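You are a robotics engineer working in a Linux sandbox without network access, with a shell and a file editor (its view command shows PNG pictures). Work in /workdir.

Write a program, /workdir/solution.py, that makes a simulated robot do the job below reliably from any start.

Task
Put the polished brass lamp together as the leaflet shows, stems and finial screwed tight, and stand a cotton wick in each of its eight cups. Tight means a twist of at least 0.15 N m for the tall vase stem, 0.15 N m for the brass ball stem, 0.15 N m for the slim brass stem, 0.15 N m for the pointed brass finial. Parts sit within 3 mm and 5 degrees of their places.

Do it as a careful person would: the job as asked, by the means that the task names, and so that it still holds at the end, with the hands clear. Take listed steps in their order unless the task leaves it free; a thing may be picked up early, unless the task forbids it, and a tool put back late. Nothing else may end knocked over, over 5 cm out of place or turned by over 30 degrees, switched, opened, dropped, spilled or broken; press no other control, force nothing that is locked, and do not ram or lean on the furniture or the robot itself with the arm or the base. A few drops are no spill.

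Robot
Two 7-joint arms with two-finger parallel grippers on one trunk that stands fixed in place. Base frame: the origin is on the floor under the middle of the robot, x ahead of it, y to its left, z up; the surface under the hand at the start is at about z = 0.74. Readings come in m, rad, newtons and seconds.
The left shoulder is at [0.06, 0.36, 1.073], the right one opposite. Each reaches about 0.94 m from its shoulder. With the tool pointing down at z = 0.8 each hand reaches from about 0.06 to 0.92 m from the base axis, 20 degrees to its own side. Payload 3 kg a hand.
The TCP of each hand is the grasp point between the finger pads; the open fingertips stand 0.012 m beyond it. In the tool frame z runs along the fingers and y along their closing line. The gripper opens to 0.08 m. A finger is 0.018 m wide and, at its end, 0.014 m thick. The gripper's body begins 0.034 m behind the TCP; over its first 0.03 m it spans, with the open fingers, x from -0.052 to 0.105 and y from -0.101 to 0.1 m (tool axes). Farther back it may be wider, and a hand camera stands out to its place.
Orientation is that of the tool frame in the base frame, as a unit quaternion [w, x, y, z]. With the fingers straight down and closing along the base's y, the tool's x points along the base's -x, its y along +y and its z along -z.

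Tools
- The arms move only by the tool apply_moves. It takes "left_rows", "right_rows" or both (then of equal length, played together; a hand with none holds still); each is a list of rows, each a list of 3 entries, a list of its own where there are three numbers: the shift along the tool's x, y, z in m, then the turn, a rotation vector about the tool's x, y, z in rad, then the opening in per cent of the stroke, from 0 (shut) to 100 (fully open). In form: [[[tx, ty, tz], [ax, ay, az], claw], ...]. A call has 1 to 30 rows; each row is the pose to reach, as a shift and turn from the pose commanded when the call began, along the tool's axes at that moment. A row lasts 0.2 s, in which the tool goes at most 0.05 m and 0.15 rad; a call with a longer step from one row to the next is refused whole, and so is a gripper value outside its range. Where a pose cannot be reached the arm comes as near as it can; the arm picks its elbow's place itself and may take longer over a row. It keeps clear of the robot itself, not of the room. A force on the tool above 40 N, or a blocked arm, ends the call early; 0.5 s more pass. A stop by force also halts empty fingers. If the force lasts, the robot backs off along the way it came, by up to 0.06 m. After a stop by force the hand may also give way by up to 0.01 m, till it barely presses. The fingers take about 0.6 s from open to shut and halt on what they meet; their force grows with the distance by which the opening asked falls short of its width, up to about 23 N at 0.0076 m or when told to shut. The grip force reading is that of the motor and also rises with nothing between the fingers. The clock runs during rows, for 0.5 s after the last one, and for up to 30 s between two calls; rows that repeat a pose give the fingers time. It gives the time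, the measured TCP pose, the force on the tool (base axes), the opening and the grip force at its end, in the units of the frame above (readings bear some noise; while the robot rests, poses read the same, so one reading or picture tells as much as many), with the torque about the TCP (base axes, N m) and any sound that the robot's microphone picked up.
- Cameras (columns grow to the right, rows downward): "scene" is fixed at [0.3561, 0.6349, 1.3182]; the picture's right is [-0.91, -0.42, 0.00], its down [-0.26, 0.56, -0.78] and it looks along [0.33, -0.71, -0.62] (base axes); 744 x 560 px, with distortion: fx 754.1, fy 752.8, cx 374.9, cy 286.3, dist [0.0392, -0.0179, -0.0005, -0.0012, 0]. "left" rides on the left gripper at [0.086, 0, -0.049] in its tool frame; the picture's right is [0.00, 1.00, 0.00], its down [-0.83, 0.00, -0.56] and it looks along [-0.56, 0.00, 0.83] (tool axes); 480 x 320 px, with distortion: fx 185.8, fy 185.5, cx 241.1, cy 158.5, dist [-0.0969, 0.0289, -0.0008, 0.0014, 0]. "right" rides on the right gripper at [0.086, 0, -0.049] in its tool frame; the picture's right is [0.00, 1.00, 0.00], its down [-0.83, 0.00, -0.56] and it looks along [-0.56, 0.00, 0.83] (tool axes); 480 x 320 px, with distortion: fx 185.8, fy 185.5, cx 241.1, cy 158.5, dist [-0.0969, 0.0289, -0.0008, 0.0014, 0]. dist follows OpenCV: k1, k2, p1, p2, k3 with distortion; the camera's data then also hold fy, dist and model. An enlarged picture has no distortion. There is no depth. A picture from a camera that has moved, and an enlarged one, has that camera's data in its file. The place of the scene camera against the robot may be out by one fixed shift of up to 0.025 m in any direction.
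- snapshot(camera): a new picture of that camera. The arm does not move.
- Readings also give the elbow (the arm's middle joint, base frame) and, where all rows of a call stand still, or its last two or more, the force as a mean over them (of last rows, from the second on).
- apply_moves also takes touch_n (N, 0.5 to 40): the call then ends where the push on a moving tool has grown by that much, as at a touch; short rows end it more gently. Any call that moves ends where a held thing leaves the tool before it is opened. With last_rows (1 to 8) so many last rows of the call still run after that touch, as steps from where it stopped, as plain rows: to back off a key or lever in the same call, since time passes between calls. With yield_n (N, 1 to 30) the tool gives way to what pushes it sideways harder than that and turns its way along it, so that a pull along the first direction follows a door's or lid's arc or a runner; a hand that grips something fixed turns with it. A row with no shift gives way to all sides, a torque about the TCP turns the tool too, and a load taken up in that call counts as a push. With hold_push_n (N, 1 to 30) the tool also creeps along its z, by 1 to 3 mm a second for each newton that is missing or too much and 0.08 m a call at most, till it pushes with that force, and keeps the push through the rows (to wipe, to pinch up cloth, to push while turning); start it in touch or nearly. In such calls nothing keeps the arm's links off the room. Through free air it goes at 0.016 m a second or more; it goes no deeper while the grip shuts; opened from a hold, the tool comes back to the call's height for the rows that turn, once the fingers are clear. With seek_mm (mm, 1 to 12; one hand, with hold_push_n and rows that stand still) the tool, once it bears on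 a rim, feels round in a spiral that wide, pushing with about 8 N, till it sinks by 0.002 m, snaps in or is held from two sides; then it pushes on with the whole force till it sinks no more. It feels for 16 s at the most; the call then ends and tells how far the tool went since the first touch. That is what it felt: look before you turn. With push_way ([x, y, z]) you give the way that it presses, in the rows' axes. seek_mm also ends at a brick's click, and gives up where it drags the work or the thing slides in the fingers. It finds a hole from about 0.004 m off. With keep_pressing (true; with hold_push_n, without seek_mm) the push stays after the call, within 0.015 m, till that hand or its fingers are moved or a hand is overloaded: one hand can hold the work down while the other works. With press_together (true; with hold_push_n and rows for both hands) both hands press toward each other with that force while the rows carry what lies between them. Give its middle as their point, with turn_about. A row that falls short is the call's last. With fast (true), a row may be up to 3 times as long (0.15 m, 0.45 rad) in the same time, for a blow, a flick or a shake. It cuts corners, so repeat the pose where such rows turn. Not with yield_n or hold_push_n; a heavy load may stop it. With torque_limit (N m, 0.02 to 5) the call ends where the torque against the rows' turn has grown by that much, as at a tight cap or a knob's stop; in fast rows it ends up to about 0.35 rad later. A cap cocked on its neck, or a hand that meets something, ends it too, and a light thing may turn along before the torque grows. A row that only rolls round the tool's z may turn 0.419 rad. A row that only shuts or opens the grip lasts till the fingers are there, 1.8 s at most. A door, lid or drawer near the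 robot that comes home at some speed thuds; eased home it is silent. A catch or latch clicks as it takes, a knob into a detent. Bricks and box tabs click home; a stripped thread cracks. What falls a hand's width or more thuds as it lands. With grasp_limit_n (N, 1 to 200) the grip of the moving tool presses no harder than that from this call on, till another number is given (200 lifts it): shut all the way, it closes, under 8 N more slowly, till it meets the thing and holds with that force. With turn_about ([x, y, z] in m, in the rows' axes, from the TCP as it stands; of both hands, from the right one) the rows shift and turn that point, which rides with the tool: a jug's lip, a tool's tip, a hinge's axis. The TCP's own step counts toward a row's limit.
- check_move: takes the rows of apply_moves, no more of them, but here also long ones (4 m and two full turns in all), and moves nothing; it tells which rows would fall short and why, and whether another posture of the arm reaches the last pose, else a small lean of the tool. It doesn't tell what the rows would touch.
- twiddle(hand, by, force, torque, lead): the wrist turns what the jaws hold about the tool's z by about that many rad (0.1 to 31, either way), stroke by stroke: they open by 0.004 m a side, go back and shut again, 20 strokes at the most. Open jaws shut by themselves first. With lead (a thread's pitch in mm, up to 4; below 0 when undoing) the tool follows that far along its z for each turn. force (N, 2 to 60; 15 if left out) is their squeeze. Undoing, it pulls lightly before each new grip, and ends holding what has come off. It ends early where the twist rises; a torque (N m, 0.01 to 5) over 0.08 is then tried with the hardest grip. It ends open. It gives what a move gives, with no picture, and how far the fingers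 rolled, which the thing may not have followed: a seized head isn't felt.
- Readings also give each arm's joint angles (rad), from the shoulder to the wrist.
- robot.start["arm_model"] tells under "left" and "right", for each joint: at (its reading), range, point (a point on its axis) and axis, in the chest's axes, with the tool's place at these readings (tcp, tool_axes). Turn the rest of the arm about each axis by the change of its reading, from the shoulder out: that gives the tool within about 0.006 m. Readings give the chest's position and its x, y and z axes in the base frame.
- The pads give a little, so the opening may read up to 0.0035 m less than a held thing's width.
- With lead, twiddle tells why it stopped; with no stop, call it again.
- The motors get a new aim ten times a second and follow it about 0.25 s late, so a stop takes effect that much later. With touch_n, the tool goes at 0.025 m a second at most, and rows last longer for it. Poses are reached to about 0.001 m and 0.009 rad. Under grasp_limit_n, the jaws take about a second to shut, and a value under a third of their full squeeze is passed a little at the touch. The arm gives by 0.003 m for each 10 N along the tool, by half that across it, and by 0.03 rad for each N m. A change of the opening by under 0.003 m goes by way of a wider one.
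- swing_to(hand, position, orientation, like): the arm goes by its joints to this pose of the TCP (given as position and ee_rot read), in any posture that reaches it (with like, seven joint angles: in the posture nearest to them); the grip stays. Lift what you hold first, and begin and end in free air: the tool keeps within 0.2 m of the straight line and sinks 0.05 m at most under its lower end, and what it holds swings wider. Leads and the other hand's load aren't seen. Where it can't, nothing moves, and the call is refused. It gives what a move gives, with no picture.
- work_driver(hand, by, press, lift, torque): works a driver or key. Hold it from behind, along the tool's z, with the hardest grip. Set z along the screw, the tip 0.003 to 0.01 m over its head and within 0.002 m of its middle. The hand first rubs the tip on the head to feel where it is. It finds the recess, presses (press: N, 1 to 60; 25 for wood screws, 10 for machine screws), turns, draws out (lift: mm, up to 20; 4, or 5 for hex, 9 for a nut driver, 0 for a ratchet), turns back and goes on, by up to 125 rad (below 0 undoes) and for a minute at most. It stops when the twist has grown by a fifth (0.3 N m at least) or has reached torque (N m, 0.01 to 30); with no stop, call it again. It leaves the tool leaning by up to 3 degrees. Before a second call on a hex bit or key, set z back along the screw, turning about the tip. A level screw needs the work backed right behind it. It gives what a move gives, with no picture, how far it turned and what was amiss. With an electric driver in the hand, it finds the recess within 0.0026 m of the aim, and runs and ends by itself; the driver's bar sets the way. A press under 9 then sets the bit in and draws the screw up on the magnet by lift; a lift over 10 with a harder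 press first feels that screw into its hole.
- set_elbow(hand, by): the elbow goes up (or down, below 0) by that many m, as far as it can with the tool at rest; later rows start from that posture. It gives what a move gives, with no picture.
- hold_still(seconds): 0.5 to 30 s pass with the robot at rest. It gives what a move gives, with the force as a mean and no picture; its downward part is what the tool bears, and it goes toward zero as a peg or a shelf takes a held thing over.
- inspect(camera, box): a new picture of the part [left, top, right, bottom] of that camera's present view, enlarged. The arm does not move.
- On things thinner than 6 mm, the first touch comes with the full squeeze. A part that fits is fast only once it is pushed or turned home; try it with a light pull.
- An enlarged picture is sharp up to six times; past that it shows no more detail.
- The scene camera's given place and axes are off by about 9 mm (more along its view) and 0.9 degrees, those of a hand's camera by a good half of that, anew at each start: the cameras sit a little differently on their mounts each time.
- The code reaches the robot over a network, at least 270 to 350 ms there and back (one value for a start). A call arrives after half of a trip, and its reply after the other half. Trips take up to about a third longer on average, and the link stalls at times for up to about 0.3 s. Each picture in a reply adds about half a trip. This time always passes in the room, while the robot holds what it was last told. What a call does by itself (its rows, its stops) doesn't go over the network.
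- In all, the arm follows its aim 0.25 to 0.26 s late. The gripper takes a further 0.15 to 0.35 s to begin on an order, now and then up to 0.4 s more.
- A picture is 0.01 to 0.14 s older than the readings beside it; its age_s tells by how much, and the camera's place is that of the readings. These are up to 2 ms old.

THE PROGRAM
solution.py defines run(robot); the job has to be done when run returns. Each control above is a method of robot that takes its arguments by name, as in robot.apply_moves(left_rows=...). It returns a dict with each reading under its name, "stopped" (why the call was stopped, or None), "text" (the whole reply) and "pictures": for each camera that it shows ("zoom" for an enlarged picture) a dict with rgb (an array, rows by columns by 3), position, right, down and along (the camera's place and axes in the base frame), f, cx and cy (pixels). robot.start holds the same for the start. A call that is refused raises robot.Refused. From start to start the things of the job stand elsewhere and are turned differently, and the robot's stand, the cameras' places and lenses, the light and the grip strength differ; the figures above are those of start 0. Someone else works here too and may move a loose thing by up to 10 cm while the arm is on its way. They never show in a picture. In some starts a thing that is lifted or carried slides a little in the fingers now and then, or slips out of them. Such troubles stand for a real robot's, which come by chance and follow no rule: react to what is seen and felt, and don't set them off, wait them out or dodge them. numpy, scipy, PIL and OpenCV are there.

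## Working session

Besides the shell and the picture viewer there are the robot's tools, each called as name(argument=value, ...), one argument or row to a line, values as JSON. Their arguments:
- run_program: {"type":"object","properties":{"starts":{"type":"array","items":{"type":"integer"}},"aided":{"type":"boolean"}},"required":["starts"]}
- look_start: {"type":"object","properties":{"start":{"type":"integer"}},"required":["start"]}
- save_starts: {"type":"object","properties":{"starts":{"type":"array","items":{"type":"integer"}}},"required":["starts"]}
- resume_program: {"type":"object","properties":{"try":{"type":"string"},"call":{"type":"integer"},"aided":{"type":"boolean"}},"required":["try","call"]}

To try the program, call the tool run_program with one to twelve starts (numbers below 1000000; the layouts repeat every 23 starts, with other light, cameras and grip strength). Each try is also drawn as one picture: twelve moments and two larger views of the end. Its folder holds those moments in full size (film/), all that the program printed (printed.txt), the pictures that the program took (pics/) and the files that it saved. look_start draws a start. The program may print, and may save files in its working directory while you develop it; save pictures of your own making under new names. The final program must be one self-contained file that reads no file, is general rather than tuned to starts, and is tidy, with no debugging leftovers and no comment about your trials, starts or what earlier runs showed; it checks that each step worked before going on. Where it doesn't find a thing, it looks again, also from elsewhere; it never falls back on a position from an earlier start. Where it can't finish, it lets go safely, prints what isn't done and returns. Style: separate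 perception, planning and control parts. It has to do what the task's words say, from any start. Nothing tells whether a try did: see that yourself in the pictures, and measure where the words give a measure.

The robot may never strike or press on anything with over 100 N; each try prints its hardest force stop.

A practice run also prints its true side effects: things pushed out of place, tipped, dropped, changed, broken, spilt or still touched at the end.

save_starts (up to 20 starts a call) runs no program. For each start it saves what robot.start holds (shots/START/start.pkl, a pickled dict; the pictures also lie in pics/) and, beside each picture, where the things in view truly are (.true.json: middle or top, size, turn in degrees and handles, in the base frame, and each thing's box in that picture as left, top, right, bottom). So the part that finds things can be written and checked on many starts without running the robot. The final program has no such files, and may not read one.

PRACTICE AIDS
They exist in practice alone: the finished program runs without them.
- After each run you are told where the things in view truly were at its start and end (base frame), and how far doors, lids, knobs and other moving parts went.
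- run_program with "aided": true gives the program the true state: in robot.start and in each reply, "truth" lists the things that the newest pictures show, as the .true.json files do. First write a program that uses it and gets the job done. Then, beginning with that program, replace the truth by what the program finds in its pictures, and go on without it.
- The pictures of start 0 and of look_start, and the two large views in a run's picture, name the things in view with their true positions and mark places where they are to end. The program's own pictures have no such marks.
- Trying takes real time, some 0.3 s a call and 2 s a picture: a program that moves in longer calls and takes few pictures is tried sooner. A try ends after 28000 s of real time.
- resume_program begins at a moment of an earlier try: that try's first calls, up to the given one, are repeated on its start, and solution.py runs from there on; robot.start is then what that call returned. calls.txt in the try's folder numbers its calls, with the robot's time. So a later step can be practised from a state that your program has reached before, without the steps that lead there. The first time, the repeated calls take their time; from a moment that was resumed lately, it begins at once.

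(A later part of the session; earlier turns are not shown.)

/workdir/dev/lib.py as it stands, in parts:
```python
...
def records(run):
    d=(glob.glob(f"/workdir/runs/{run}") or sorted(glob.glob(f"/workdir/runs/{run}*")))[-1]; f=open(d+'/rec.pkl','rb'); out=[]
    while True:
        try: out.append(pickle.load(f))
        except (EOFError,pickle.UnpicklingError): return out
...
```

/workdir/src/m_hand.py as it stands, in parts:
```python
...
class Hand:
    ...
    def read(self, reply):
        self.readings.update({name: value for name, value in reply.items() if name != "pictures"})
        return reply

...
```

run_program(
  starts=[0,7,12,15,18,1,11,3],
  aided=true,
)

```text
start 0: the program ran to its end; ended at 2305 s after 828 calls; force stops 0; side effects: none; picture: runs/018_start0/film.png
truly, at the start (base frame, m): brass lamp foot middle [0.703, -0.046, 0.778], turned 88.0 degrees; brass bell collar middle [0.826, -0.012, 0.75], turned -114.0 degrees; flat brass ring middle [0.486, -0.163, 0.747], turned 147.0 degrees; five-cup oil dish middle [0.764, 0.134, 0.754], turned -99.0 degrees; three-cup oil dish middle [0.543, 0.207, 0.754], turned -91.0 degrees; cotton wick middle [0.504, -0.076, 0.757], turned -7.0 degrees; cotton wick middle [0.573, 0.017, 0.757], turned -133.0 degrees; cotton wick middle [0.826, -0.106, 0.757], turned 127.0 degrees; cotton wick middle [0.609, -0.21, 0.757], turned -118.0 degrees; cotton wick middle [0.775, -0.411, 0.757], turned 78.0 degrees; cotton wick middle [0.648, -0.169, 0.757], turned -34.0 degrees; cotton wick middle [0.512, -0.423, 0.757], turned 128.0 degrees; cotton wick middle [0.688, -0.219, 0.757], turned -98.0 degrees; tall vase stem middle [0.598, 0.082, 0.785], turned 120.0 degrees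; brass ball stem middle [0.444, -0.051, 0.779], turned -139.0 degrees; slim brass stem middle [0.544, 0.308, 0.79], turned 11.0 degrees
truly, at the end (base frame, m): brass lamp foot middle [0.638, -0.019, 0.778], turned 70.0 degrees; brass bell collar middle [0.638, -0.019, 0.795], turned -92.0 degrees; flat brass ring middle [0.637, -0.019, 0.877], turned 125.0 degrees; five-cup oil dish middle [0.632, -0.019, 0.938], turned -87.0 degrees; three-cup oil dish middle [0.627, -0.019, 1.028], turned -87.0 degrees; cotton wick middle [0.577, -0.022, 0.956], turned 9.0 degrees; cotton wick middle [0.615, 0.039, 0.956], turned -54.0 degrees; cotton wick middle [0.659, 0.021, 1.046], turned 157.0 degrees; cotton wick middle [0.623, -0.079, 0.956], turned -137.0 degrees; cotton wick middle [0.663, -0.057, 1.046], turned 47.0 degrees; cotton wick middle [0.686, 0.02, 0.956], turned -77.0 degrees; cotton wick middle [0.691, -0.053, 0.956], turned -70.0 degrees; tall vase stem middle [0.638, -0.019, 0.85], turned 93.0 degrees; brass ball stem middle [0.638, -0.019, 0.923], turned -135.0 degrees; slim brass stem middle [0.638, -0.019, 1.002], turned -25.0 degrees; pointed brass finial middle [0.638, -0.019, 1.074], turned 170.0 degrees
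The lamp is together and has a wick in each cup.

start 7: the program ran to its end; ended at 2262 s after 806 calls; force stops 0; side effects: none; picture: runs/018_start7/film.png
truly, at the start (base frame, m): brass lamp foot middle [0.612, -0.046, 0.778], turned 2.0 degrees; brass bell collar middle [0.411, 0.051, 0.75], turned 4.0 degrees; flat brass ring middle [0.472, -0.277, 0.747], turned -37.0 degrees; five-cup oil dish middle [0.711, 0.185, 0.754], turned -86.0 degrees; three-cup oil dish middle [0.461, 0.199, 0.754], turned 157.0 degrees; cotton wick middle [0.471, 0.054, 0.757], turned 38.0 degrees; cotton wick middle [0.735, 0.008, 0.757], turned -83.0 degrees; cotton wick middle [0.488, 0.008, 0.757], turned 78.0 degrees; cotton wick middle [0.878, -0.299, 0.757], turned 170.0 degrees; cotton wick middle [0.73, -0.066, 0.757], turned 12.0 degrees; cotton wick middle [0.741, -0.169, 0.761], turned -26.0 degrees; cotton wick middle [0.8, -0.317, 0.757], turned 67.0 degrees; cotton wick middle [0.541, -0.181, 0.757], turned 21.0 degrees; tall vase stem middle [0.592, 0.172, 0.785], turned -152.0 degrees; brass ball stem middle [0.731, -0.436, 0.779], turned -72.0 degrees; slim brass stem middle [0.79, 0.343, 0.79], turned 5.0 degrees
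truly, at the end (base frame, m): brass lamp foot middle [0.63, -0.007, 0.778], turned 5.0 degrees; brass bell collar middle [0.63, -0.008, 0.795], turned 17.0 degrees; flat brass ring middle [0.63, -0.006, 0.877], turned -17.0 degrees; five-cup oil dish middle [0.624, -0.007, 0.938], turned -84.0 degrees; three-cup oil dish middle [0.635, 0.003, 1.028], turned 154.0 degrees; cotton wick middle [0.603, 0.051, 0.956], turned 95.0 degrees; cotton wick middle [0.65, 0.033, 1.046], turned 57.0 degrees; cotton wick middle [0.674, 0.037, 0.956], turned 95.0 degrees; cotton wick middle [0.585, -0.011, 1.046], turned 72.0 degrees; cotton wick middle [0.682, -0.037, 0.956], turned -27.0 degrees; cotton wick middle [0.617, -0.067, 0.956], turned 40.0 degrees; cotton wick middle [0.656, -0.045, 1.046], turned -53.0 degrees; cotton wick middle [0.568, -0.012, 0.956], turned -5.0 degrees; tall vase stem middle [0.63, -0.007, 0.85], turned -171.0 degrees; brass ball stem middle [0.63, -0.007, 0.923], turned -39.0 degrees; slim brass stem middle [0.63, -0.007, 1.002], turned -51.0 degrees
The lamp is together and has a wick in each cup.

start 12: the program ran to its end; ended at 2145 s after 725 calls; force stops 0; side effects: none; picture: runs/018_start12/film.png
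truly, at the start (base frame, m): brass lamp foot middle [0.708, -0.014, 0.778], turned -29.0 degrees; brass bell collar middle [0.463, 0.055, 0.75], turned 128.0 degrees; flat brass ring middle [0.459, -0.19, 0.747], turned -103.0 degrees; five-cup oil dish middle [0.701, 0.169, 0.754], turned -89.0 degrees; three-cup oil dish middle [0.494, 0.282, 0.754], turned 101.0 degrees; cotton wick middle [0.587, -0.272, 0.757], turned -126.0 degrees; cotton wick middle [0.587, -0.056, 0.757], turned 150.0 degrees; cotton wick middle [0.798, -0.158, 0.757], turned 1.0 degrees; cotton wick middle [0.55, -0.224, 0.757], turned 127.0 degrees; cotton wick middle [0.546, -0.009, 0.757], turned -136.0 degrees; cotton wick middle [0.755, -0.161, 0.761], turned 122.0 degrees; cotton wick middle [0.715, -0.328, 0.761], turned -40.0 degrees; cotton wick middle [0.511, -0.311, 0.757], turned -134.0 degrees; tall vase stem middle [0.619, -0.215, 0.785], turned -118.0 degrees; brass ball stem middle [0.546, -0.13, 0.779], turned -34.0 degrees; slim brass stem middle [0.856, 0.277, 0.79], turned 159.0 degrees
truly, at the end (base frame, m): brass lamp foot middle [0.651, -0.001, 0.778], turned -21.0 degrees; brass bell collar middle [0.651, -0.002, 0.795], turned 166.0 degrees; flat brass ring middle [0.651, -0.001, 0.877], turned -104.0 degrees; five-cup oil dish middle [0.647, 0.005, 0.938], turned -151.0 degrees; three-cup oil dish middle [0.662, -0.001, 1.028], turned 88.0 degrees; cotton wick middle [0.643, -0.062, 0.956], turned -82.0 degrees; cotton wick middle [0.621, 0.053, 0.956], turned -175.0 degrees; cotton wick middle [0.696, -0.003, 1.046], turned 167.0 degrees; cotton wick middle [0.589, -0.013, 0.956], turned 152.0 degrees; cotton wick middle [0.693, 0.044, 0.956], turned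 -152.0 degrees; cotton wick middle [0.707, -0.027, 0.956], turned 19.0 degrees; cotton wick middle [0.627, -0.039, 1.046], turned -52.0 degrees; cotton wick middle [0.63, 0.04, 1.046], turned -64.0 degrees; tall vase stem middle [0.651, -0.001, 0.85], turned -108.0 degrees; brass ball stem middle [0.651, -0.001, 0.923], turned -49.0 degrees; slim brass stem middle [0.651, -0.001, 1.002], turned 90.0 degrees
The lamp is together and has a wick in each cup.

start 15: the program ran to its end; ended at 2023 s after 705 calls; force stops 0; side effects: none; picture: runs/018_start15/film.png
truly, at the start (base frame, m): brass lamp foot middle [0.687, 0.0, 0.778], turned 2.0 degrees; brass bell collar middle [0.6, 0.163, 0.75], turned 177.0 degrees; flat brass ring middle [0.502, -0.159, 0.747], turned 39.0 degrees; five-cup oil dish middle [0.688, 0.295, 0.754], turned 178.0 degrees; three-cup oil dish middle [0.461, 0.193, 0.754], turned -139.0 degrees; cotton wick middle [0.535, -0.08, 0.757], turned 111.0 degrees; cotton wick middle [0.61, -0.303, 0.757], turned -37.0 degrees; cotton wick middle [0.626, -0.164, 0.757], turned -158.0 degrees; cotton wick middle [0.533, 0.028, 0.757], turned 64.0 degrees; cotton wick middle [0.649, -0.394, 0.757], turned -13.0 degrees; cotton wick middle [0.695, -0.395, 0.757], turned 107.0 degrees; cotton wick middle [0.588, -0.028, 0.757], turned -91.0 degrees; cotton wick middle [0.752, -0.104, 0.757], turned 116.0 degrees; tall vase stem middle [0.551, -0.294, 0.785], turned -132.0 degrees; brass ball stem middle [0.413, -0.189, 0.779], turned 81.0 degrees; slim brass stem middle [0.885, 0.248, 0.79], turned -39.0 degrees
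truly, at the end (base frame, m): brass lamp foot middle [0.621, 0.04, 0.778], turned -4.0 degrees; brass bell collar middle [0.622, 0.04, 0.795], turned 160.0 degrees; flat brass ring middle [0.622, 0.04, 0.877], turned 23.0 degrees; five-cup oil dish middle [0.619, 0.045, 0.938], turned -159.0 degrees; three-cup oil dish middle [0.617, 0.05, 1.028], turned -162.0 degrees; cotton wick middle [0.598, 0.097, 0.956], turned 80.0 degrees; cotton wick middle [0.665, 0.03, 1.046], turned -57.0 degrees; cotton wick middle [0.605, -0.02, 0.956], turned 159.0 degrees; cotton wick middle [0.56, 0.036, 0.956], turned 47.0 degrees; cotton wick middle [0.607, 0.083, 1.046], turned 158.0 degrees; cotton wick middle [0.59, 0.006, 1.046], turned -143.0 degrees; cotton wick middle [0.672, 0.005, 0.956], turned -150.0 degrees; cotton wick middle [0.67, 0.078, 0.956], turned 26.0 degrees; tall vase stem middle [0.621, 0.04, 0.85], turned -121.0 degrees; brass ball stem middle [0.621, 0.04, 0.923], turned 71.0 degrees; slim brass stem middle [0.621, 0.04, 1.002], turned -122.0 degrees
The lamp is together and has a wick in each cup.

start 18: the program ran to its end; ended at 2161 s after 751 calls; force stops 0; side effects: none; picture: runs/018_start18/film.png
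truly, at the start (base frame, m): brass lamp foot middle [0.638, 0.091, 0.778], turned 90.0 degrees; brass bell collar middle [0.472, 0.394, 0.75], turned 59.0 degrees; flat brass ring middle [0.521, -0.198, 0.747], turned 146.0 degrees; five-cup oil dish middle [0.699, 0.262, 0.754], turned -95.0 degrees; three-cup oil dish middle [0.704, 0.436, 0.754], turned -108.0 degrees; cotton wick middle [0.532, 0.132, 0.757], turned -132.0 degrees; cotton wick middle [0.56, -0.047, 0.757], turned 9.0 degrees; cotton wick middle [0.538, 0.043, 0.757], turned 12.0 degrees; cotton wick middle [0.593, -0.199, 0.757], turned -123.0 degrees; cotton wick middle [0.713, -0.347, 0.757], turned 78.0 degrees; cotton wick middle [0.63, -0.042, 0.757], turned -146.0 degrees; cotton wick middle [0.738, 0.127, 0.757], turned -96.0 degrees; cotton wick middle [0.649, -0.196, 0.757], turned -21.0 degrees; tall vase stem middle [0.761, 0.019, 0.785], turned -20.0 degrees; brass ball stem middle [0.616, -0.136, 0.779], turned 108.0 degrees; slim brass stem middle [0.933, 0.365, 0.79], turned -31.0 degrees
truly, at the end (base frame, m): brass lamp foot middle [0.51, 0.09, 0.778], turned 86.0 degrees; brass bell collar middle [0.511, 0.089, 0.795], turned 24.0 degrees; flat brass ring middle [0.51, 0.09, 0.877], turned 176.0 degrees; five-cup oil dish middle [0.506, 0.094, 0.938], turned -144.0 degrees; three-cup oil dish middle [0.503, 0.1, 1.028], turned -144.0 degrees; cotton wick middle [0.548, 0.138, 0.956], turned -166.0 degrees; cotton wick middle [0.569, 0.068, 0.956], turned -41.0 degrees; cotton wick middle [0.451, 0.069, 0.956], turned 29.0 degrees; cotton wick middle [0.511, 0.027, 0.956], turned -85.0 degrees; cotton wick middle [0.493, 0.05, 1.046], turned 103.0 degrees; cotton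 wick middle [0.555, 0.096, 1.046], turned 6.0 degrees; cotton wick middle [0.484, 0.128, 1.046], turned 69.0 degrees; tall vase stem middle [0.51, 0.09, 0.85], turned -40.0 degrees; brass ball stem middle [0.51, 0.09, 0.923], turned 122.0 degrees; slim brass stem middle [0.51, 0.09, 1.002], turned 168.0 degrees; pointed brass finial middle [0.51, 0.09, 1.074], turned 64.0 degrees
The lamp is together and has a wick in each cup.

start 1: the program ran to its end; ended at 2214 s after 766 calls; force stops 1, the hardest at 40 N; side effects: none; picture: runs/018_start1/film.png
truly, at the start (base frame, m): brass lamp foot middle [0.767, 0.022, 0.778], turned -19.0 degrees; brass bell collar middle [0.622, 0.163, 0.75], turned -145.0 degrees; flat brass ring middle [0.48, -0.133, 0.747], turned 130.0 degrees; five-cup oil dish middle [0.781, 0.2, 0.754], turned -89.0 degrees; three-cup oil dish middle [0.692, 0.362, 0.754], turned 124.0 degrees; cotton wick middle [0.591, -0.09, 0.757], turned 104.0 degrees; cotton wick middle [0.607, 0.059, 0.757], turned 39.0 degrees; cotton wick middle [0.883, -0.235, 0.757], turned 41.0 degrees; cotton wick middle [0.55, -0.211, 0.757], turned 4.0 degrees; cotton wick middle [0.754, -0.171, 0.761], turned 5.0 degrees; cotton wick middle [0.652, 0.08, 0.757], turned -78.0 degrees; cotton wick middle [0.588, -0.012, 0.757], turned 101.0 degrees; cotton wick middle [0.474, -0.214, 0.757], turned 112.0 degrees; tall vase stem middle [0.642, -0.025, 0.785], turned -101.0 degrees; brass ball stem middle [0.649, -0.17, 0.779], turned -82.0 degrees; slim brass stem middle [0.853, 0.317, 0.79], turned 14.0 degrees
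truly, at the end (base frame, m): brass lamp foot middle [0.522, 0.091, 0.778], turned -79.0 degrees; brass bell collar middle [0.522, 0.092, 0.795], turned -179.0 degrees; flat brass ring middle [0.521, 0.092, 0.877], turned 146.0 degrees; five-cup oil dish middle [0.518, 0.096, 0.938], turned -139.0 degrees; three-cup oil dish middle [0.533, 0.089, 1.028], turned 78.0 degrees; cotton wick middle [0.584, 0.079, 0.956], turned 104.0 degrees; cotton wick middle [0.48, 0.139, 0.956], turned -4.0 degrees; cotton wick middle [0.49, 0.058, 1.046], turned 158.0 degrees; cotton wick middle [0.527, 0.029, 0.956], turned 12.0 degrees; cotton wick middle [0.507, 0.135, 1.046], turned 164.0 degrees; cotton wick middle [0.554, 0.145, 0.956], turned -153.0 degrees; cotton wick middle [0.567, 0.083, 1.046], turned -109.0 degrees; cotton wick middle [0.465, 0.068, 0.956], turned 140.0 degrees; tall vase stem middle [0.522, 0.091, 0.85], turned -128.0 degrees; brass ball stem middle [0.522, 0.091, 0.923], turned -91.0 degrees; slim brass stem middle [0.522, 0.091, 1.002], turned -34.0 degrees
The lamp is together and has a wick in each cup.

start 11: the program ran to its end; ended at 2099 s after 728 calls; force stops 0; side effects: none; picture: runs/018_start11/film.png
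truly, at the start (base frame, m): brass lamp foot middle [0.709, 0.105, 0.778], turned -19.0 degrees; brass bell collar middle [0.535, 0.065, 0.75], turned 7.0 degrees; flat brass ring middle [0.412, -0.179, 0.747], turned 142.0 degrees; five-cup oil dish middle [0.821, 0.311, 0.754], turned 76.0 degrees; three-cup oil dish middle [0.401, 0.217, 0.754], turned -68.0 degrees; cotton wick middle [0.629, -0.106, 0.757], turned 63.0 degrees; cotton wick middle [0.525, -0.06, 0.757], turned 91.0 degrees; cotton wick middle [0.691, -0.403, 0.757], turned 127.0 degrees; cotton wick middle [0.629, -0.246, 0.757], turned -134.0 degrees; cotton wick middle [0.72, -0.249, 0.761], turned -59.0 degrees; cotton wick middle [0.666, -0.02, 0.757], turned -121.0 degrees; cotton wick middle [0.843, -0.319, 0.757], turned -30.0 degrees; cotton wick middle [0.719, -0.296, 0.761], turned 167.0 degrees; tall vase stem middle [0.416, -0.1, 0.785], turned -101.0 degrees; brass ball stem middle [0.472, -0.347, 0.779], turned -97.0 degrees; slim brass stem middle [0.538, 0.2, 0.79], turned -165.0 degrees
truly, at the end (base frame, m): brass lamp foot middle [0.611, 0.06, 0.778], turned -33.0 degrees; brass bell collar middle [0.612, 0.06, 0.795], turned 112.0 degrees; flat brass ring middle [0.61, 0.06, 0.877], turned 153.0 degrees; five-cup oil dish middle [0.615, 0.057, 0.938], turned 57.0 degrees; three-cup oil dish middle [0.6, 0.058, 1.028], turned -81.0 degrees; cotton wick middle [0.586, 0.117, 0.956], turned 40.0 degrees; cotton wick middle [0.657, 0.101, 0.956], turned 97.0 degrees; cotton wick middle [0.641, 0.025, 1.046], turned 178.0 degrees; cotton wick middle [0.595, 0.001, 0.956], turned -147.0 degrees; cotton wick middle [0.662, 0.025, 0.956], turned 36.0 degrees; cotton wick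 middle [0.549, 0.057, 0.956], turned -163.0 degrees; cotton wick middle [0.566, 0.053, 1.046], turned 152.0 degrees; cotton wick middle [0.628, 0.101, 1.046], turned 137.0 degrees; tall vase stem middle [0.611, 0.06, 0.85], turned -95.0 degrees; brass ball stem middle [0.611, 0.06, 0.923], turned -72.0 degrees; slim brass stem middle [0.611, 0.06, 1.002], turned -123.0 degrees
The lamp is together and has a wick in each cup.

start 3: the program ran to its end; ended at 2163 s after 775 calls; force stops 0; side effects: none; picture: runs/018_start3/film.png
truly, at the start (base frame, m): brass lamp foot middle [0.73, 0.081, 0.778], turned 101.0 degrees; brass bell collar middle [0.617, -0.052, 0.75], turned -26.0 degrees; flat brass ring middle [0.716, -0.123, 0.747], turned -81.0 degrees; five-cup oil dish middle [0.836, 0.258, 0.754], turned -87.0 degrees; three-cup oil dish middle [0.483, 0.222, 0.754], turned 161.0 degrees; cotton wick middle [0.856, 0.095, 0.757], turned -71.0 degrees; cotton wick middle [0.505, 0.107, 0.757], turned 173.0 degrees; cotton wick middle [0.766, -0.302, 0.757], turned -54.0 degrees; cotton wick middle [0.78, -0.119, 0.761], turned 3.0 degrees; cotton wick middle [0.673, 0.192, 0.757], turned 117.0 degrees; cotton wick middle [0.861, -0.013, 0.757], turned -32.0 degrees; cotton wick middle [0.539, 0.034, 0.757], turned -89.0 degrees; cotton wick middle [0.796, -0.153, 0.761], turned 101.0 degrees; tall vase stem middle [0.528, -0.189, 0.785], turned 173.0 degrees; brass ball stem middle [0.665, -0.209, 0.779], turned -74.0 degrees; slim brass stem middle [0.823, 0.384, 0.79], turned -17.0 degrees
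truly, at the end (base frame, m): brass lamp foot middle [0.5, -0.041, 0.778], turned 86.0 degrees; brass bell collar middle [0.501, -0.041, 0.795], turned -39.0 degrees; flat brass ring middle [0.501, -0.04, 0.877], turned -66.0 degrees; five-cup oil dish middle [0.494, -0.04, 0.938], turned -98.0 degrees; three-cup oil dish middle [0.507, -0.032, 1.028], turned 141.0 degrees; cotton wick middle [0.516, -0.084, 1.046], turned 69.0 degrees; cotton wick middle [0.554, -0.011, 0.956], turned -159.0 degrees; cotton wick middle [0.437, -0.03, 0.956], turned 106.0 degrees; cotton wick middle [0.544, -0.083, 0.956], turned 91.0 degrees; cotton wick middle [0.528, -0.006, 1.046], turned 157.0 degrees; cotton wick middle [0.455, -0.033, 1.046], turned -99.0 degrees; cotton wick middle [0.488, 0.02, 0.956], turned 119.0 degrees; cotton wick middle [0.474, -0.096, 0.956], turned -20.0 degrees; tall vase stem middle [0.5, -0.041, 0.85], turned 169.0 degrees; brass ball stem middle [0.5, -0.041, 0.923], turned -60.0 degrees; slim brass stem middle [0.5, -0.041, 1.002], turned -76.0 degrees
The lamp is together and has a wick in each cup.
```

```bash
cd /workdir; ls runs/018_start1 | head -30 | tr '\n' ' '; for s in 0 7 12 15 18 1 11 3; do echo "-- $s: $(grep -c '^> peck' runs/018_start$s/log.txt) pecks, $(grep -c '^> SHIFT' runs/018_start$s/log.txt) shifts, $(tail -1 runs/018_start$s/log.txt)"; grep -E "^> (TROUBLE|stud)|REFUSED|out of reach|swing|heard" runs/018_start$s/log.txt | cut -c1-200; done
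```

```text
calls.txt ck118.z ck136.z ck154.z ck172.z ck190.z ck209.z ck229.z ck238.z ck242.z ck263.z ck283.z ck293.z ck302.z ck306.z ck328.z ck353.z ck363.z ck390.z ck411.z ck432.z ck455.z ck480.z ck500.z ck520.z ck541.z ck551.z ck553.z ck556.z ck560.z -- 0: 32 pecks, 6 shifts, cpu 211.40975519
> TROUBLE Lost the cotton wick is not where it was
-- 7: 12 pecks, 6 shifts, cpu 224.167584023
> TROUBLE Lost the cotton wick is not where it was
> TROUBLE Lost the slim stem has slipped out of the fingers
> TROUBLE Trouble the wick does not go into its cup
-- 12: 9 pecks, 7 shifts, cpu 206.931195046
> TROUBLE Lost the three-cup dish has slipped out of the fingers
> TROUBLE Lost the finial has slipped out of the fingers
> TROUBLE Shifted the finial is off the place that was planned for
-- 15: 15 pecks, 6 shifts, cpu 186.570804154
> TROUBLE NoWay the slim stem can't be set down as it is held
-- 18: 14 pecks, 6 shifts, cpu 203.8957655
> TROUBLE Lost the bell collar has slipped out of the fingers
> TROUBLE Lost the cotton wick is not where it was
-- 1: 14 pecks, 6 shifts, cpu 206.76433947400002
> TROUBLE Lost the bell collar has slipped out of the fingers
> TROUBLE Lost the flat ring has slipped out of the fingers
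#674 1991s apply r n27 [0.5767, -0.0168, 1.0809] F [-1.4, 1.6, 1.1] w 0.0 20.0  ['heard: thud', 'stops so far: 1, the hardest at 40 N', 'stopped in row 15 (right hand): the held thing left the tool; t
> TROUBLE Lost the cotton wick has slipped out of the fingers
-- 11: 11 pecks, 5 shifts, cpu 190.529226351
> TROUBLE Lost the bell collar is not where it was
-- 3: 17 pecks, 9 shifts, cpu 216.71261994300002
> TROUBLE Missed the cotton wick could not be got at
> TROUBLE Lost the lamp foot is not where it was
```

View /workdir/runs/018_start1/film.png

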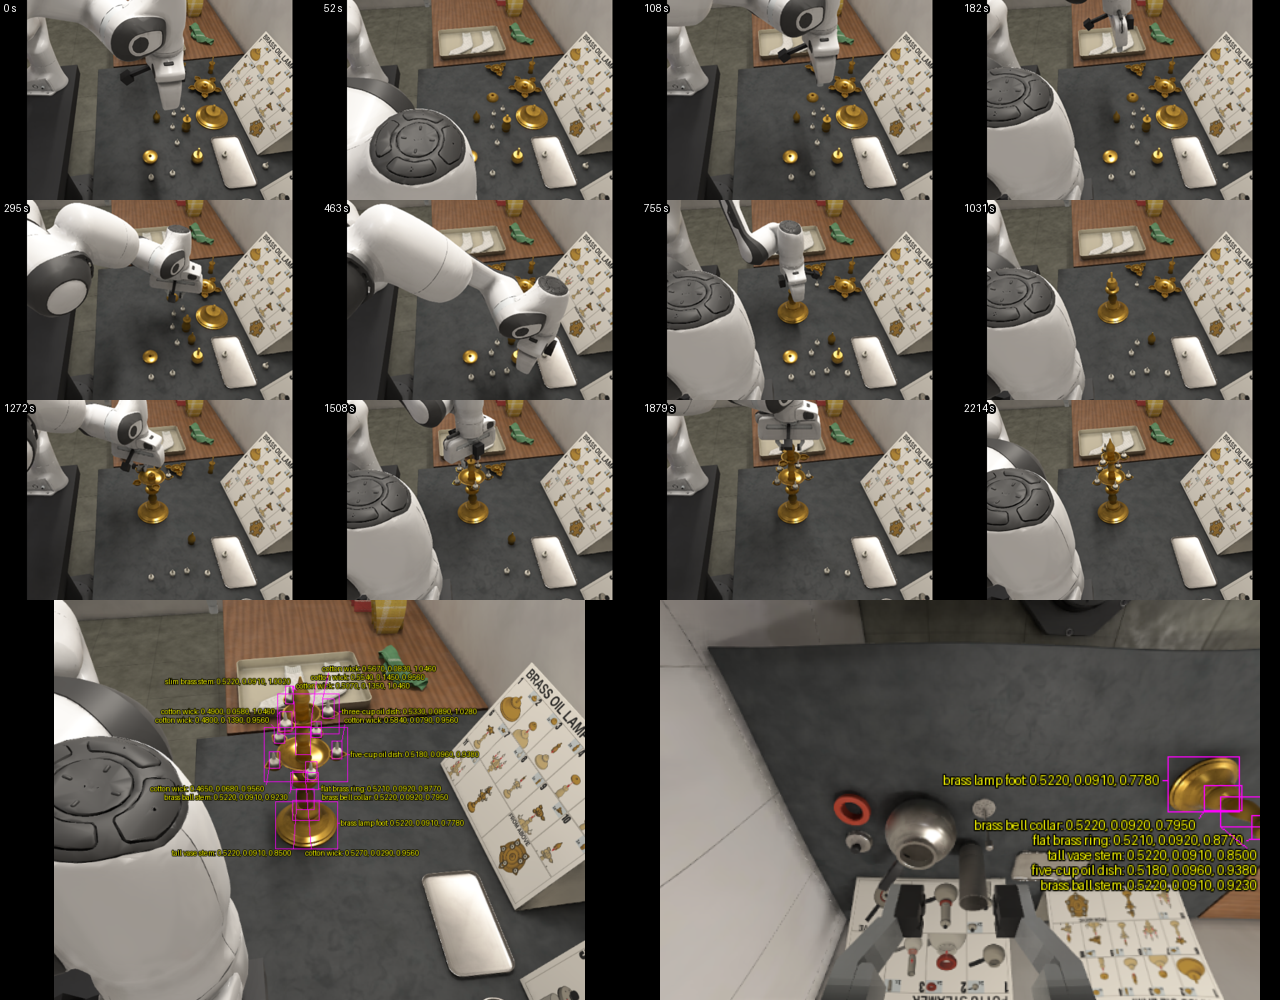

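```bash
cd /workdir; n=$(grep -n "stops so far" runs/018_start1/log.txt | head -1 | cut -d: -f1); sed -n "$((n-8)),$((n+6))p" runs/018_start1/log.txt | cut -c1-270; echo; grep -B12 -A3 "does not go into" runs/018_start7/log.txt | cut -c1-200; echo;  grep -B8 -A12 "NoWay" runs/018_start15/log.txt | cut -c1-200
```

```text
#233 inspect
> sight bell_collar[622.8 162.6 740. ] P[623.2 162.9 740. ][ 0.  0. -0.] 0.9808
> both bell_collar[623.1 162.8 740. ] P[623.1 162.8 740. ][ 0.  0. -0.]
#234 540s apply l n9 [0.6241, 0.1624, 0.7544] F [0.0, -0.1, -0.2] w 0.07 0.1 {'touch_n': 6} 
#235 542s apply l n1 [0.624, 0.1623, 0.7545] F [0.2, -0.2, 0.6] w 0.0554 24.9 {'grasp_limit_n': 200} 
#236 inspect
> gripped bell_collar[623.1 162.8 740. ] P[623.1 162.4 740. ][ 0.  0. -0.] 0.9931
> held bell_collar[623.4 162.3 739.9] P[ 0.6  0.  14.6][ 0.1  0.  -0.2]
#237 546s apply l n7 [0.6278, 0.1615, 0.7732] F [1.8, 0.2, 0.3] w 0.0 19.4  ['stops so far: 1, the hardest at 40 N', 'stopped in row 7 (left hand): the force on the tool passed its limit at 40 N (the readings are from after the ']
> TROUBLE Lost the bell collar has slipped out of the fingers
#238 548s apply l n11 [0.6267, 0.1616, 0.8629] F [0.5, -0.4, -0.7] w 0.0 19.7  ['stops so far: 1, the hardest at 40 N']
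== checkpoint 238 cpu 127
#239 553s apply l n16 [0.6013, 0.1772, 0.8862] F [0.3, -1.0, -0.4] w 0.0798 0.1  ['stops so far: 1, the hardest at 40 N']
#240 557s apply l n18 [0.5756, 0.1906, 0.9091] F [0.0, -0.1, 0.1] w 0.0798 0.1  ['stops so far: 1, the hardest at 40 N']
#241 559s set_e l n0 [0.5757, 0.1906, 0.9093] F [-0.5, 0.2, 0.0] w 0.0798 0.1 {'hand': 'left', 'by': 0.02326466275736294} ['stops so far: 1, the hardest at 40 N']

#605 inspect
> hold cotton_wick[601.4  50.3 989.2] P[601.4  50.3 989.2][-0.2  0.2 30.1] 0.7931 0.8086 2.212e-05 P[ 2.5  0.3 24.5][12.  20.8 59.1]
#606 inspect
> sight five-cup_dish[629.7  -6.2 924. ] P[628.8  -5.6 924. ][ 0.   0.  44.2] 0.5695
#607 1631s apply l n6 [0.5951, 0.0541, 0.9836] F [0.3, -0.7, -1.1] w 0.0178 10.6  
#608 inspect
> hold cotton_wick[601.   50.5 960.1] P[601.   50.5 959.9][-0.2  0.2 30.1] 0.782 0.8138 0.000164 P[ 2.5  0.3 24.7][12.  20.8 59.1]
#609 inspect
> floor [-0.38  0.16  0.  ]
#610 1634s apply l n8 [0.5939, 0.0534, 0.9709] F [-0.4, 0.4, 0.3] w 0.0178 11.0  
#611 1636s apply l n5 [0.5942, 0.0529, 0.967] F [0.5, -0.6, 0.0] w 0.0178 10.5 {'touch_n': 3} ['stopped in row 5 (left hand): the force on the tool changed by as much as was asked; the commanded pose 
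> cup [-0.4  -0.54  4.23]
> TROUBLE Trouble the wick does not go into its cup
#612 1638s apply l n8 [0.5953, 0.0525, 1.0112] F [0.9, 0.2, -0.3] w 0.0178 10.3  
== checkpoint 612 cpu 191
#613 inspect

> both slim_stem[560.1 258.7 740. ] P[560.1 258.7 740. ][0. 0. 0.]
#474 1222s apply l n9 [0.5602, 0.259, 0.8077] F [-0.2, -0.3, 0.8] w 0.0443 0.2 {'touch_n': 6} 
#475 1224s apply l n1 [0.5596, 0.258, 0.8074] F [0.0, -0.3, -0.1] w 0.0292 20.8 {'grasp_limit_n': 200} 
#476 inspect
> gripped slim_stem[560.1 258.7 740. ] P[559.5 257.7 740. ][0. 0. 0.] 0.5316
> held slim_stem[560.2 257.2 740.2] P[-0.7 -0.7 67.2][-0.1 -0.   9.8]
#477 1226s apply l n7 [0.5592, 0.2587, 0.8151] F [-0.1, 0.7, -2.7] w 0.0292 21.4  
#478 1229s apply l n10 [0.5597, 0.2592, 0.9195] F [-0.5, 0.0, -2.3] w 0.0292 20.9  
> TROUBLE NoWay the slim stem can't be set down as it is held
== checkpoint 478 cpu 150
#479 inspect
> hold slim_stem[560.  258.7 851.9] P[560.  258.7 851.8][ 0.  0. -0.] 0.5658 0.5395 8.611e-05 P[-0.7 -0.6 67.3][-0.1 -0.   9.8]
#480 1232s apply l n5 [0.5534, 0.2622, 0.918] F [0.3, -0.7, -1.9] w 0.0292 20.7  
#481 inspect
> hold slim_stem[559.2 260.6 850.9] P[559.2 260.7 850.9][-1. -5. -0.] 0.5405 0.5 0.0001223 P[-0.7 -0.6 67.2][-0.1 -0.   9.8]
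#482 1235s apply l n8 [0.5525, 0.2627, 0.8532] F [-0.2, 0.4, -2.7] w 0.0292 21.0  
#483 1238s apply l n10 [0.5541, 0.2612, 0.8145] F [0.7, 0.2, -2.8] w 0.0292 21.5 {'touch_n': 4} 
#484 1240s apply l n10 [0.5544, 0.2616, 0.8083] F [-0.5, 0.6, -1.5] w 0.0292 21.3 {'touch_n': 3.5} ['stopped in row 8 (left hand): the force on the tool changed by as much as was asked; the commanded 
#485 1242s apply l n1 [0.5544, 0.2616, 0.8083] F [0.4, -0.3, -0.5] w 0.044 0.1  
#486 1245s apply l n12 [0.5531, 0.2629, 0.9199] F [0.6, 0.8, -0.3] w 0.044 0.0  
#487 inspect
```

```bash
cd /workdir; grep -B10 -A8 "could not be got" runs/018_start3/log.txt | cut -c1-200; echo; grep -B5 -A8 "lamp foot is not" runs/018_start3/log.txt | cut -c1-200; echo; for s in 0 7 18; do grep -B4 "wick is not where" runs/018_start$s/log.txt | cut -c1-170; done; grep -h "^> wick" runs/018_start*/log.txt | awk '{printf "%.1f/%.2f ", $3*1000, $4}' | cut -c1-1400
```

```text
== checkpoint 222 cpu 121
> SHIFT cotton_wick[861.  -13.2 740. ] right 0.55 0.0185 2.706 [620.  90. 740.]
#223 494s apply r n15 [0.8621, -0.0128, 0.8709] F [-0.2, 0.6, -0.2] w 0.0323 0.0  
#224 inspect
> sight cotton_wick[861.  -13.2 740. ] P[859.8 -13.6 740. ][ 0.  0. -0.] 0.9387
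#225 499s apply r n19 [0.8602, -0.0144, 0.7977] F [0.4, 0.0, -1.0] w 0.0323 0.0 {'touch_n': 6} 
#226 inspect
> sight cotton_wick[859.8 -13.6 740. ] P[859.6 -13.9 740. ][ 0.  0. -0.] 0.9111
> both cotton_wick[859.3 -13.9 740. ] P[859.3 -13.9 740. ][ 0.  0. -0.]
#227 502s apply r n9 [0.8602, -0.014, 0.7752] F [3.0, -0.7, 0.8] w 0.0323 0.0 {'touch_n': 6} ['stopped in row 9 (right hand): the force on the tool changed by as much as was asked; the commanded pose 
> TROUBLE Missed the cotton wick could not be got at
#228 505s apply r n11 [0.8591, -0.0142, 0.8712] F [0.9, 0.1, 0.8] w 0.0323 0.1  
== checkpoint 228 cpu 125
#229 508s apply r n9 [0.7119, -0.0994, 0.8181] F [-0.1, 0.1, 0.3] w 0.0797 0.0  
#230 inspect
> confirm cotton_wick[859.3 -13.9 740. ] P[858.3 -14.6 740. ][ 0.  0. -0.] 0.7453
== checkpoint 230 cpu 126
> SHIFT cotton_wick[858.3 -14.6 740. ] left 0.3 0.006 2.742 [720. 210. 740.]
#231 519s apply r n18 [0.3787, -0.44, 1.0981] F [0.2, -0.1, 0.4] w 0.0797 0.1  

== checkpoint 250 cpu 133
> SHIFT lamp_foot[730.2  81.1 740. ] left 0 0.012 0.4193 [510. -90. 740.]
#251 568s apply l n8 [0.7306, 0.0808, 0.9098] F [-0.1, -0.4, 0.6] w 0.0256 0.0  
#252 inspect
> sight lamp_foot[730.2  81.1 740. ] P[744.   61.1 740. ][0. 0. 0.] 0.04105
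> TROUBLE Lost the lamp foot is not where it was
== checkpoint 252 cpu 137
#253 573s apply l n18 [0.4202, 0.478, 1.1491] F [-0.9, 0.4, -0.1] w 0.0798 0.2  
#254 snapshot
#255 576s apply l n9 [0.4191, 0.2993, 1.1509] F [0.5, 0.3, 0.8] w 0.0798 0.0  
#256 snapshot
#257 579s apply l n9 [0.4191, 0.1207, 1.1501] F [-0.4, 1.0, -0.8] w 0.0798 0.2  
#258 snapshot
#259 582s apply l n8 [0.551, 0.121, 1.1499] F [0.8, -0.1, -0.7] w 0.0798 0.2  

> sight cotton_wick[504.1 -75.9 740. ] P[505.2 -76.6 740. ][ 0.  0. -0.] 0.9429
#471 1220s apply l n19 [0.5042, -0.0769, 0.7966] F [-0.8, 0.3, 0.3] w 0.0325 0.1 {'touch_n': 6} 
#472 inspect
> sight cotton_wick[505.2 -76.6 740. ] P[511.6 -83.6 740. ][ 0.  0. -0.] 0.06586
> TROUBLE Lost the cotton wick is not where it was
> sight cotton_wick[730.1 -66.2 740. ] P[728.9 -67.  740. ][ 0.  0. -0.] 1
#154 323s apply r n19 [0.7273, -0.0664, 0.7968] F [-0.6, 0.3, 0.0] w 0.0326 0.1 {'touch_n': 6} 
#155 inspect
> sight cotton_wick[728.9 -67.  740. ] P[729.5 -67.  740. ][ 0.  0. -0.] 0.001874
> TROUBLE Lost the cotton wick is not where it was
> sight cotton_wick[630.7 -42.7 740. ] P[630.3 -42.6 740. ][ 0.  0. -0.] 0.8404
#459 1219s apply r n19 [0.6308, -0.0422, 0.7985] F [0.2, 1.5, -0.2] w 0.033 0.0 {'touch_n': 6} 
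#460 inspect
> sight cotton_wick[630.3 -42.6 740. ] P[630.7 -41.5 740. ][ 0.  0. -0.] 0.01493
> TROUBLE Lost the cotton wick is not where it was
0.2/0.01 0.4/0.02 0.6/0.00 0.2/0.00 0.7/0.00 0.0/0.01 0.4/0.01 2.2/0.02 1.9/0.01 1.0/0.02 0.2/0.00 0.2/0.01 0.2/0.00 0.2/0.01 0.5/0.02 0.9/0.02 0.5/0.01 0.7/0.00 0.3/0.01 2.7/0.01 2.6/0.02 1.7/0.01 2.0/0.01 0.5/0.00 1.0/0.01 0.2/0.01 1.2/0.01 1.5/0.02 3.1/0.02 2.8/0.01 2.4/0.01 2.6/0.01 2.0/0.01 1.2/0.01 0.7/0.01 0.5/0.00 1.3/0.00 2.8/0.01 2.0/0.01 0.7/0.01 0.9/0.01 1.5/0.01 0.4/0.01 0.7/0.01 1.0/0.01 1.2/0.01 0.3/0.01 1.1/0.00 1.0/0.00 0.5/0.01 0.5/0.01 2.2/0.01 1.4/0.05 3.3/0.04 3.2/0.01 2.7/0.01 1.1/0.01 0.9/0.01 1.0/0.01 2.3/0.01 2.2/0.01 0.4/0.00 1.3/0.01 1.2/0.00 1.3/0.02 0.7/0.01 1.4/0.03 0.3/0.01 0.3/0.01 0.2/0.00 0.6/0.00 0.3/0.01 0.5/0.02 0.4/0.02 0.4/0.01 2.6/0.01 0.2/0.01 0.7/0.01 1.5/0.01 0.7/0.00 0.3/0.01 2.8/0.00 0.7/0.01 0.3/0.00 0.1/0.00 2.9/0.02 1.6/0.02 1.8/0.02 1.0/0.02 1.6/0.03 0.8/0.01 0.4/0.00 0.9/0.02 0.7/0.02 0.8/0.01 1.2/0.01 0.5/0.01 0.6/0.01 0.9/0.02 0.6/0.01 0.4/0.03 0.5/0.01 1.0/0.01 1.1/0.01 0.4/0.01 0.8/0.00 0.5/0.01 0.9/0.01 0.6/0.00 0.5/0.02 2.2/0.01 1.9/0.00 0.5/0.01 0.4/0.01 0.3/0.02 1.9/0.02 2.2/0.02 0.6/0.01 0.8/0.01 0.1/0.01 0.3/0.01 0.7/0.02 1.9/0.03 1.9/0.01 2.3/0.01 0.9/0.01 2.7/0.01 0.3/0.01 0.3/0.01 0.9/0.01 1.4/0.02 1.2/0.01 0.7/0.01 1.7/0.01 1.3/0.01 0.6/0.00 0.8/0.00 0.7/0.01 1.8/0.01 1.6/0.01 0.9/0.01 1.0/0.00 1.2/0.01 0.6/0.01 0.9/0.01 1.0/0.01 1.7/0.01 1.4/0.01 0.6/0.01 0.8/0.01 1.2/0.01 0.8/0.01 0.3/0.02 0.7/0.00 0.2/0.01 0.1/0
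```

```bash
cd /workdir; cat dev/v1.py; grep -B32 "does not go into" runs/018_start7/log.txt | head -22 | cut -c1-180; python dev/v1.py 018_start0:470,472 018_start7:153,155,606,608 018_start18:458,460 018_start3:226
```

```text
exec(open('/workdir/dev/lib.py').read())
ims=[];labs=[]
for a in sys.argv[1:]:
    run,ns=a.split(':'); V,_=rviews(run)
    for n in ns.split(','):
        v=V[int(n)] if int(n)<0 else next(v for v in V if v.n==int(n)); ims.append(v.rgb); labs.append(f'{run} #{v.n}')
sheet(ims,3,labels=labs)
== checkpoint 592 cpu 188
> WICK cotton_wick[602.   51.2 939.2] left 0.4 0.9931
#593 1608s apply l n20 [0.6013, 0.0505, 1.0216] F [0.0, -0.4, -0.3] w 0.0323 0.0  
#594 inspect
> sight cotton_wick[602.   51.2 939.2] P[601.7  53.1 939.2][ 0.  0. -0.] 0.9825
#595 1611s apply l n7 [0.6014, 0.0541, 0.9972] F [-0.4, 0.6, 0.1] w 0.0323 0.0 {'touch_n': 6} 
#596 inspect
> sight cotton_wick[601.7  53.1 939.2] P[601.4  53.2 939.2][ 0.  0. -0.] 0.9677
> both cotton_wick[601.5  53.1 939.2] P[601.5  53.1 939.2][ 0.  0. -0.]
#597 1614s apply l n9 [0.6016, 0.0527, 0.9605] F [0.3, 0.8, -0.8] w 0.0323 0.0 {'touch_n': 6} 
#598 1617s apply l n1 [0.6016, 0.0527, 0.9604] F [-0.3, 0.0, 0.8] w 0.0178 10.1 {'grasp_limit_n': 8} 
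#599 inspect
> gripped cotton_wick[601.5  53.1 939.2] P[605.   46.9 939.2][ 0.  0. -0.] 0.8464
> held cotton_wick[605.5  46.6 939.4] P[ 1.5  0.3 22.2][12.  20.8 59.1]
#600 1620s apply l n7 [0.602, 0.0529, 0.9688] F [1.1, 0.2, -0.5] w 0.0178 10.8  
#601 1622s apply l n7 [0.6019, 0.0529, 1.0214] F [0.5, 0.7, -0.5] w 0.0178 10.6  
#602 1624s apply l n8 [0.5958, 0.0535, 1.0094] F [0.0, -0.2, -0.1] w 0.0178 10.6  
#603 inspect
> hold cotton_wick[601.5  50.2 988.3] P[601.5  50.1 985.8][-0.2  0.2 29.6] 0.7732 0.5295 0.002529 P[ 2.5  0.2 24.5][12.  20.8 59.1]
#604 1627s apply l n5 [0.5959, 0.0537, 1.0126] F [0.1, 0.1, -0.8] w 0.0178 9.9  
#605 inspect
> hold cotton_wick[601.4  50.3 989.2] P[601.4  50.3 989.2][-0.2  0.2 30.1] 0.7931 0.8086 2.212e-05 P[ 2.5  0.3 24.5][12.  20.8 59.1]
```

View /workdir/tmp/sheet.png

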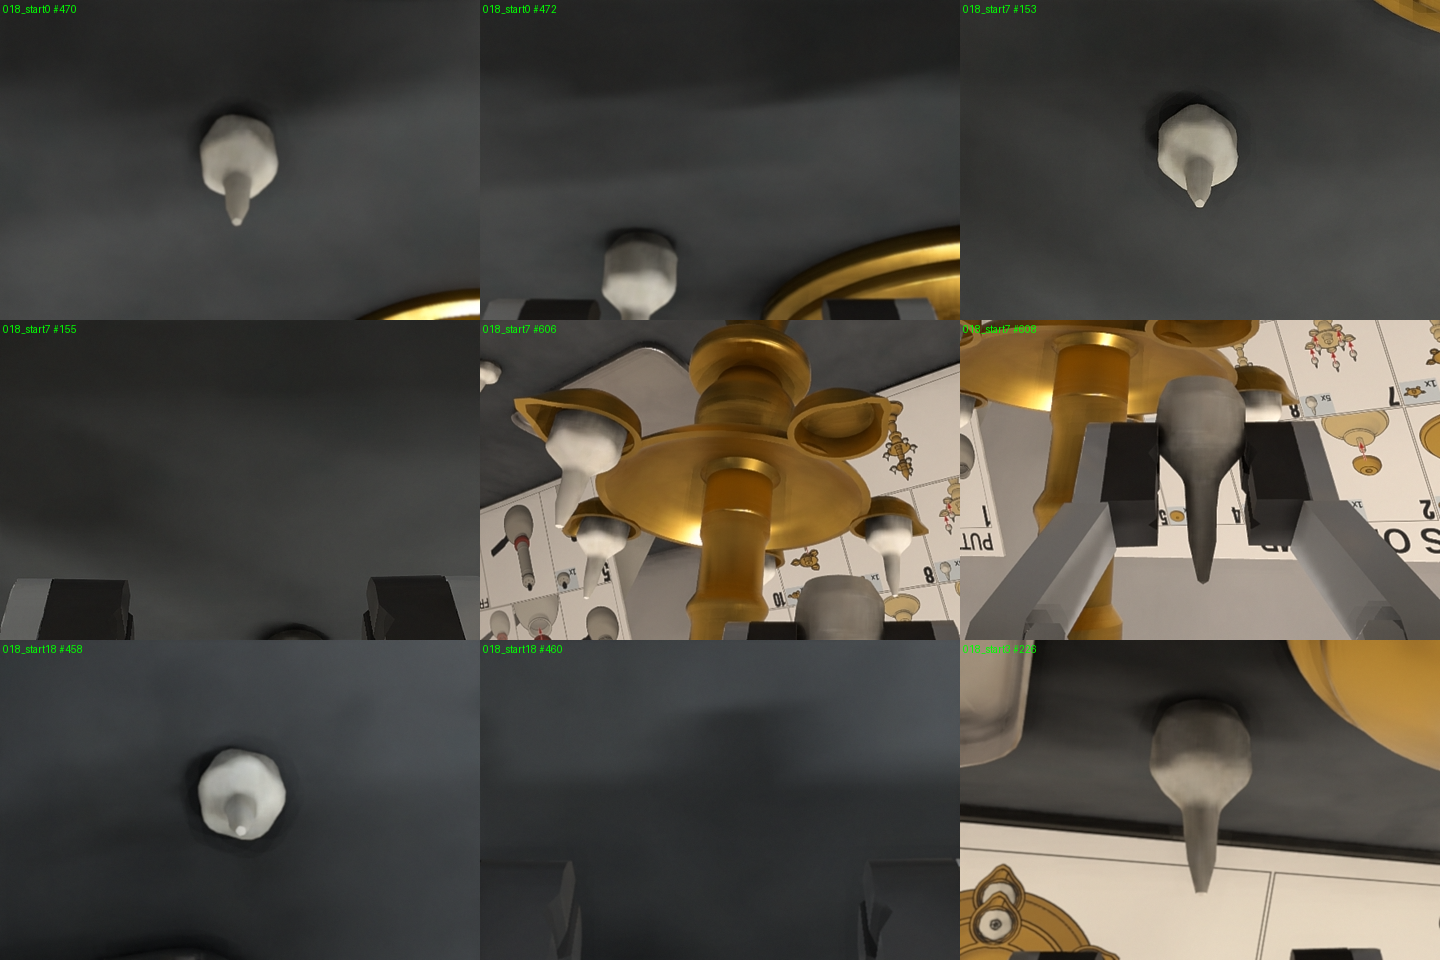

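```bash
cd /workdir; cat > dev/q9.py <<'E'
exec(open('/workdir/dev/lib.py').read())
run,a,b,name=sys.argv[1],int(sys.argv[2]),int(sys.argv[3]),sys.argv[4]; near=np.array([float(x) for x in sys.argv[5:]])
R=records(run)
for n in range(a,b+1):
    r=R[n][2]
    if isinstance(r,dict) and r.get('truth'):
        T=[t for t in r['truth'] if name in t['name'] and (not len(near) or np.hypot(*(np.array(t['centre'][:2])-near))<.03)]
        print(n,R[n][0][:5],[(t['centre'],t['foot_top_z'],t['yaw'],t.get('tilt')) for t in T])
E
python dev/q9.py 018_start7 585 612 wick .602 .051 | cut -c1-150; grep -E "^> (wick|WICK)" runs/018_start7/log.txt | sed -n 10,24p | cut -c1-100; python dev/v1.py 018_start7:587,589,591,594,596,599
```

```text
585 inspe [([0.602, 0.051, 0.956], [0.939, 0.974], 45.0, 0)]
586 apply [([0.602, 0.051, 0.956], [0.939, 0.974], 45.0, 0)]
587 apply [([0.602, 0.051, 0.956], [0.939, 0.974], 45.0, 0)]
588 apply [([0.602, 0.051, 0.956], [0.939, 0.974], 45.0, 0)]
589 apply [([0.602, 0.051, 0.956], [0.939, 0.974], 45.0, 0)]
590 apply [([0.602, 0.051, 0.956], [0.939, 0.974], 45.0, 0)]
591 apply [([0.602, 0.051, 0.956], [0.939, 0.974], 45.0, 0)]
592 inspe [([0.602, 0.051, 0.956], [0.939, 0.974], 45.0, 0)]
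593 apply [([0.602, 0.051, 0.956], [0.939, 0.974], 45.0, 0)]
594 inspe [([0.602, 0.051, 0.956], [0.939, 0.974], 45.0, 0)]
595 apply [([0.602, 0.051, 0.956], [0.939, 0.974], 45.0, 0)]
596 inspe [([0.602, 0.051, 0.956], [0.939, 0.974], 45.0, 0)]
597 apply [([0.602, 0.051, 0.956], [0.939, 0.974], 45.0, 0)]
598 apply [([0.602, 0.051, 0.957], [0.939, 0.974], 45.0, 1)]
599 inspe [([0.602, 0.051, 0.957], [0.939, 0.974], 45.0, 1)]
600 apply [([0.603, 0.052, 0.965], [0.947, 0.983], 45.0, 1)]
601 apply [([0.603, 0.052, 1.017], [1.0, 1.035], 45.0, 1)]
602 apply [([0.597, 0.053, 1.006], [0.988, 1.023], 75.0, 1)]
603 inspe [([0.597, 0.053, 1.005], [0.988, 1.023], 75.0, 1)]
604 apply [([0.597, 0.053, 1.009], [0.991, 1.027], 75.0, 1)]
605 inspe [([0.597, 0.053, 1.009], [0.991, 1.027], 75.0, 1)]
606 inspe [([0.597, 0.053, 1.009], [0.991, 1.026], 75.0, 1)]
607 apply [([0.596, 0.053, 0.98], [0.962, 0.997], 75.0, 1)]
608 inspe [([0.596, 0.053, 0.98], [0.962, 0.997], 75.0, 1)]
609 inspe [([0.596, 0.053, 0.98], [0.962, 0.997], 75.0, 1)]
610 apply [([0.595, 0.053, 0.967], [0.949, 0.985], 75.0, 1)]
611 apply [([0.595, 0.052, 0.963], [0.945, 0.981], 75.0, 1)]
612 apply [([0.597, 0.052, 1.007], [0.99, 1.025], 75.0, 1)]
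> wick 0.001562 0.01682
> wick 0.003889 0.01145
> wick 0.003772 0.005139
> wick 0.003593 0.005453
> wick 0.003499 0.01093
> wick 0.004227 0.02679
> wick 0.003308 0.008984
> wick 0.003796 0.008066
> wick 0.002728 0.007132
> wick 0.0005892 0.003646
> wick 0.001593 0.003127
> WICK cotton_wick[676.2  36.9 939.2] left -0.2 1.202
> wick 0.0006324 0.01117
> WICK cotton_wick[602.   51.2 939.2] left 0.4 0.9931
> WICK cotton_wick[671.  216.4 740. ] left -0.2 1.062Traceback (most recent call last):
  File "/workdir/dev/v1.py", line 6, in <module>
    v=V[int(n)] if int(n)<0 else next(v for v in V if v.n==int(n)); ims.append(v.rgb); labs.append(f'{run} #{v.n}')
                                 ~~~~^^^^^^^^^^^^^^^^^^^^^^^^^^^^^
StopIteration
```

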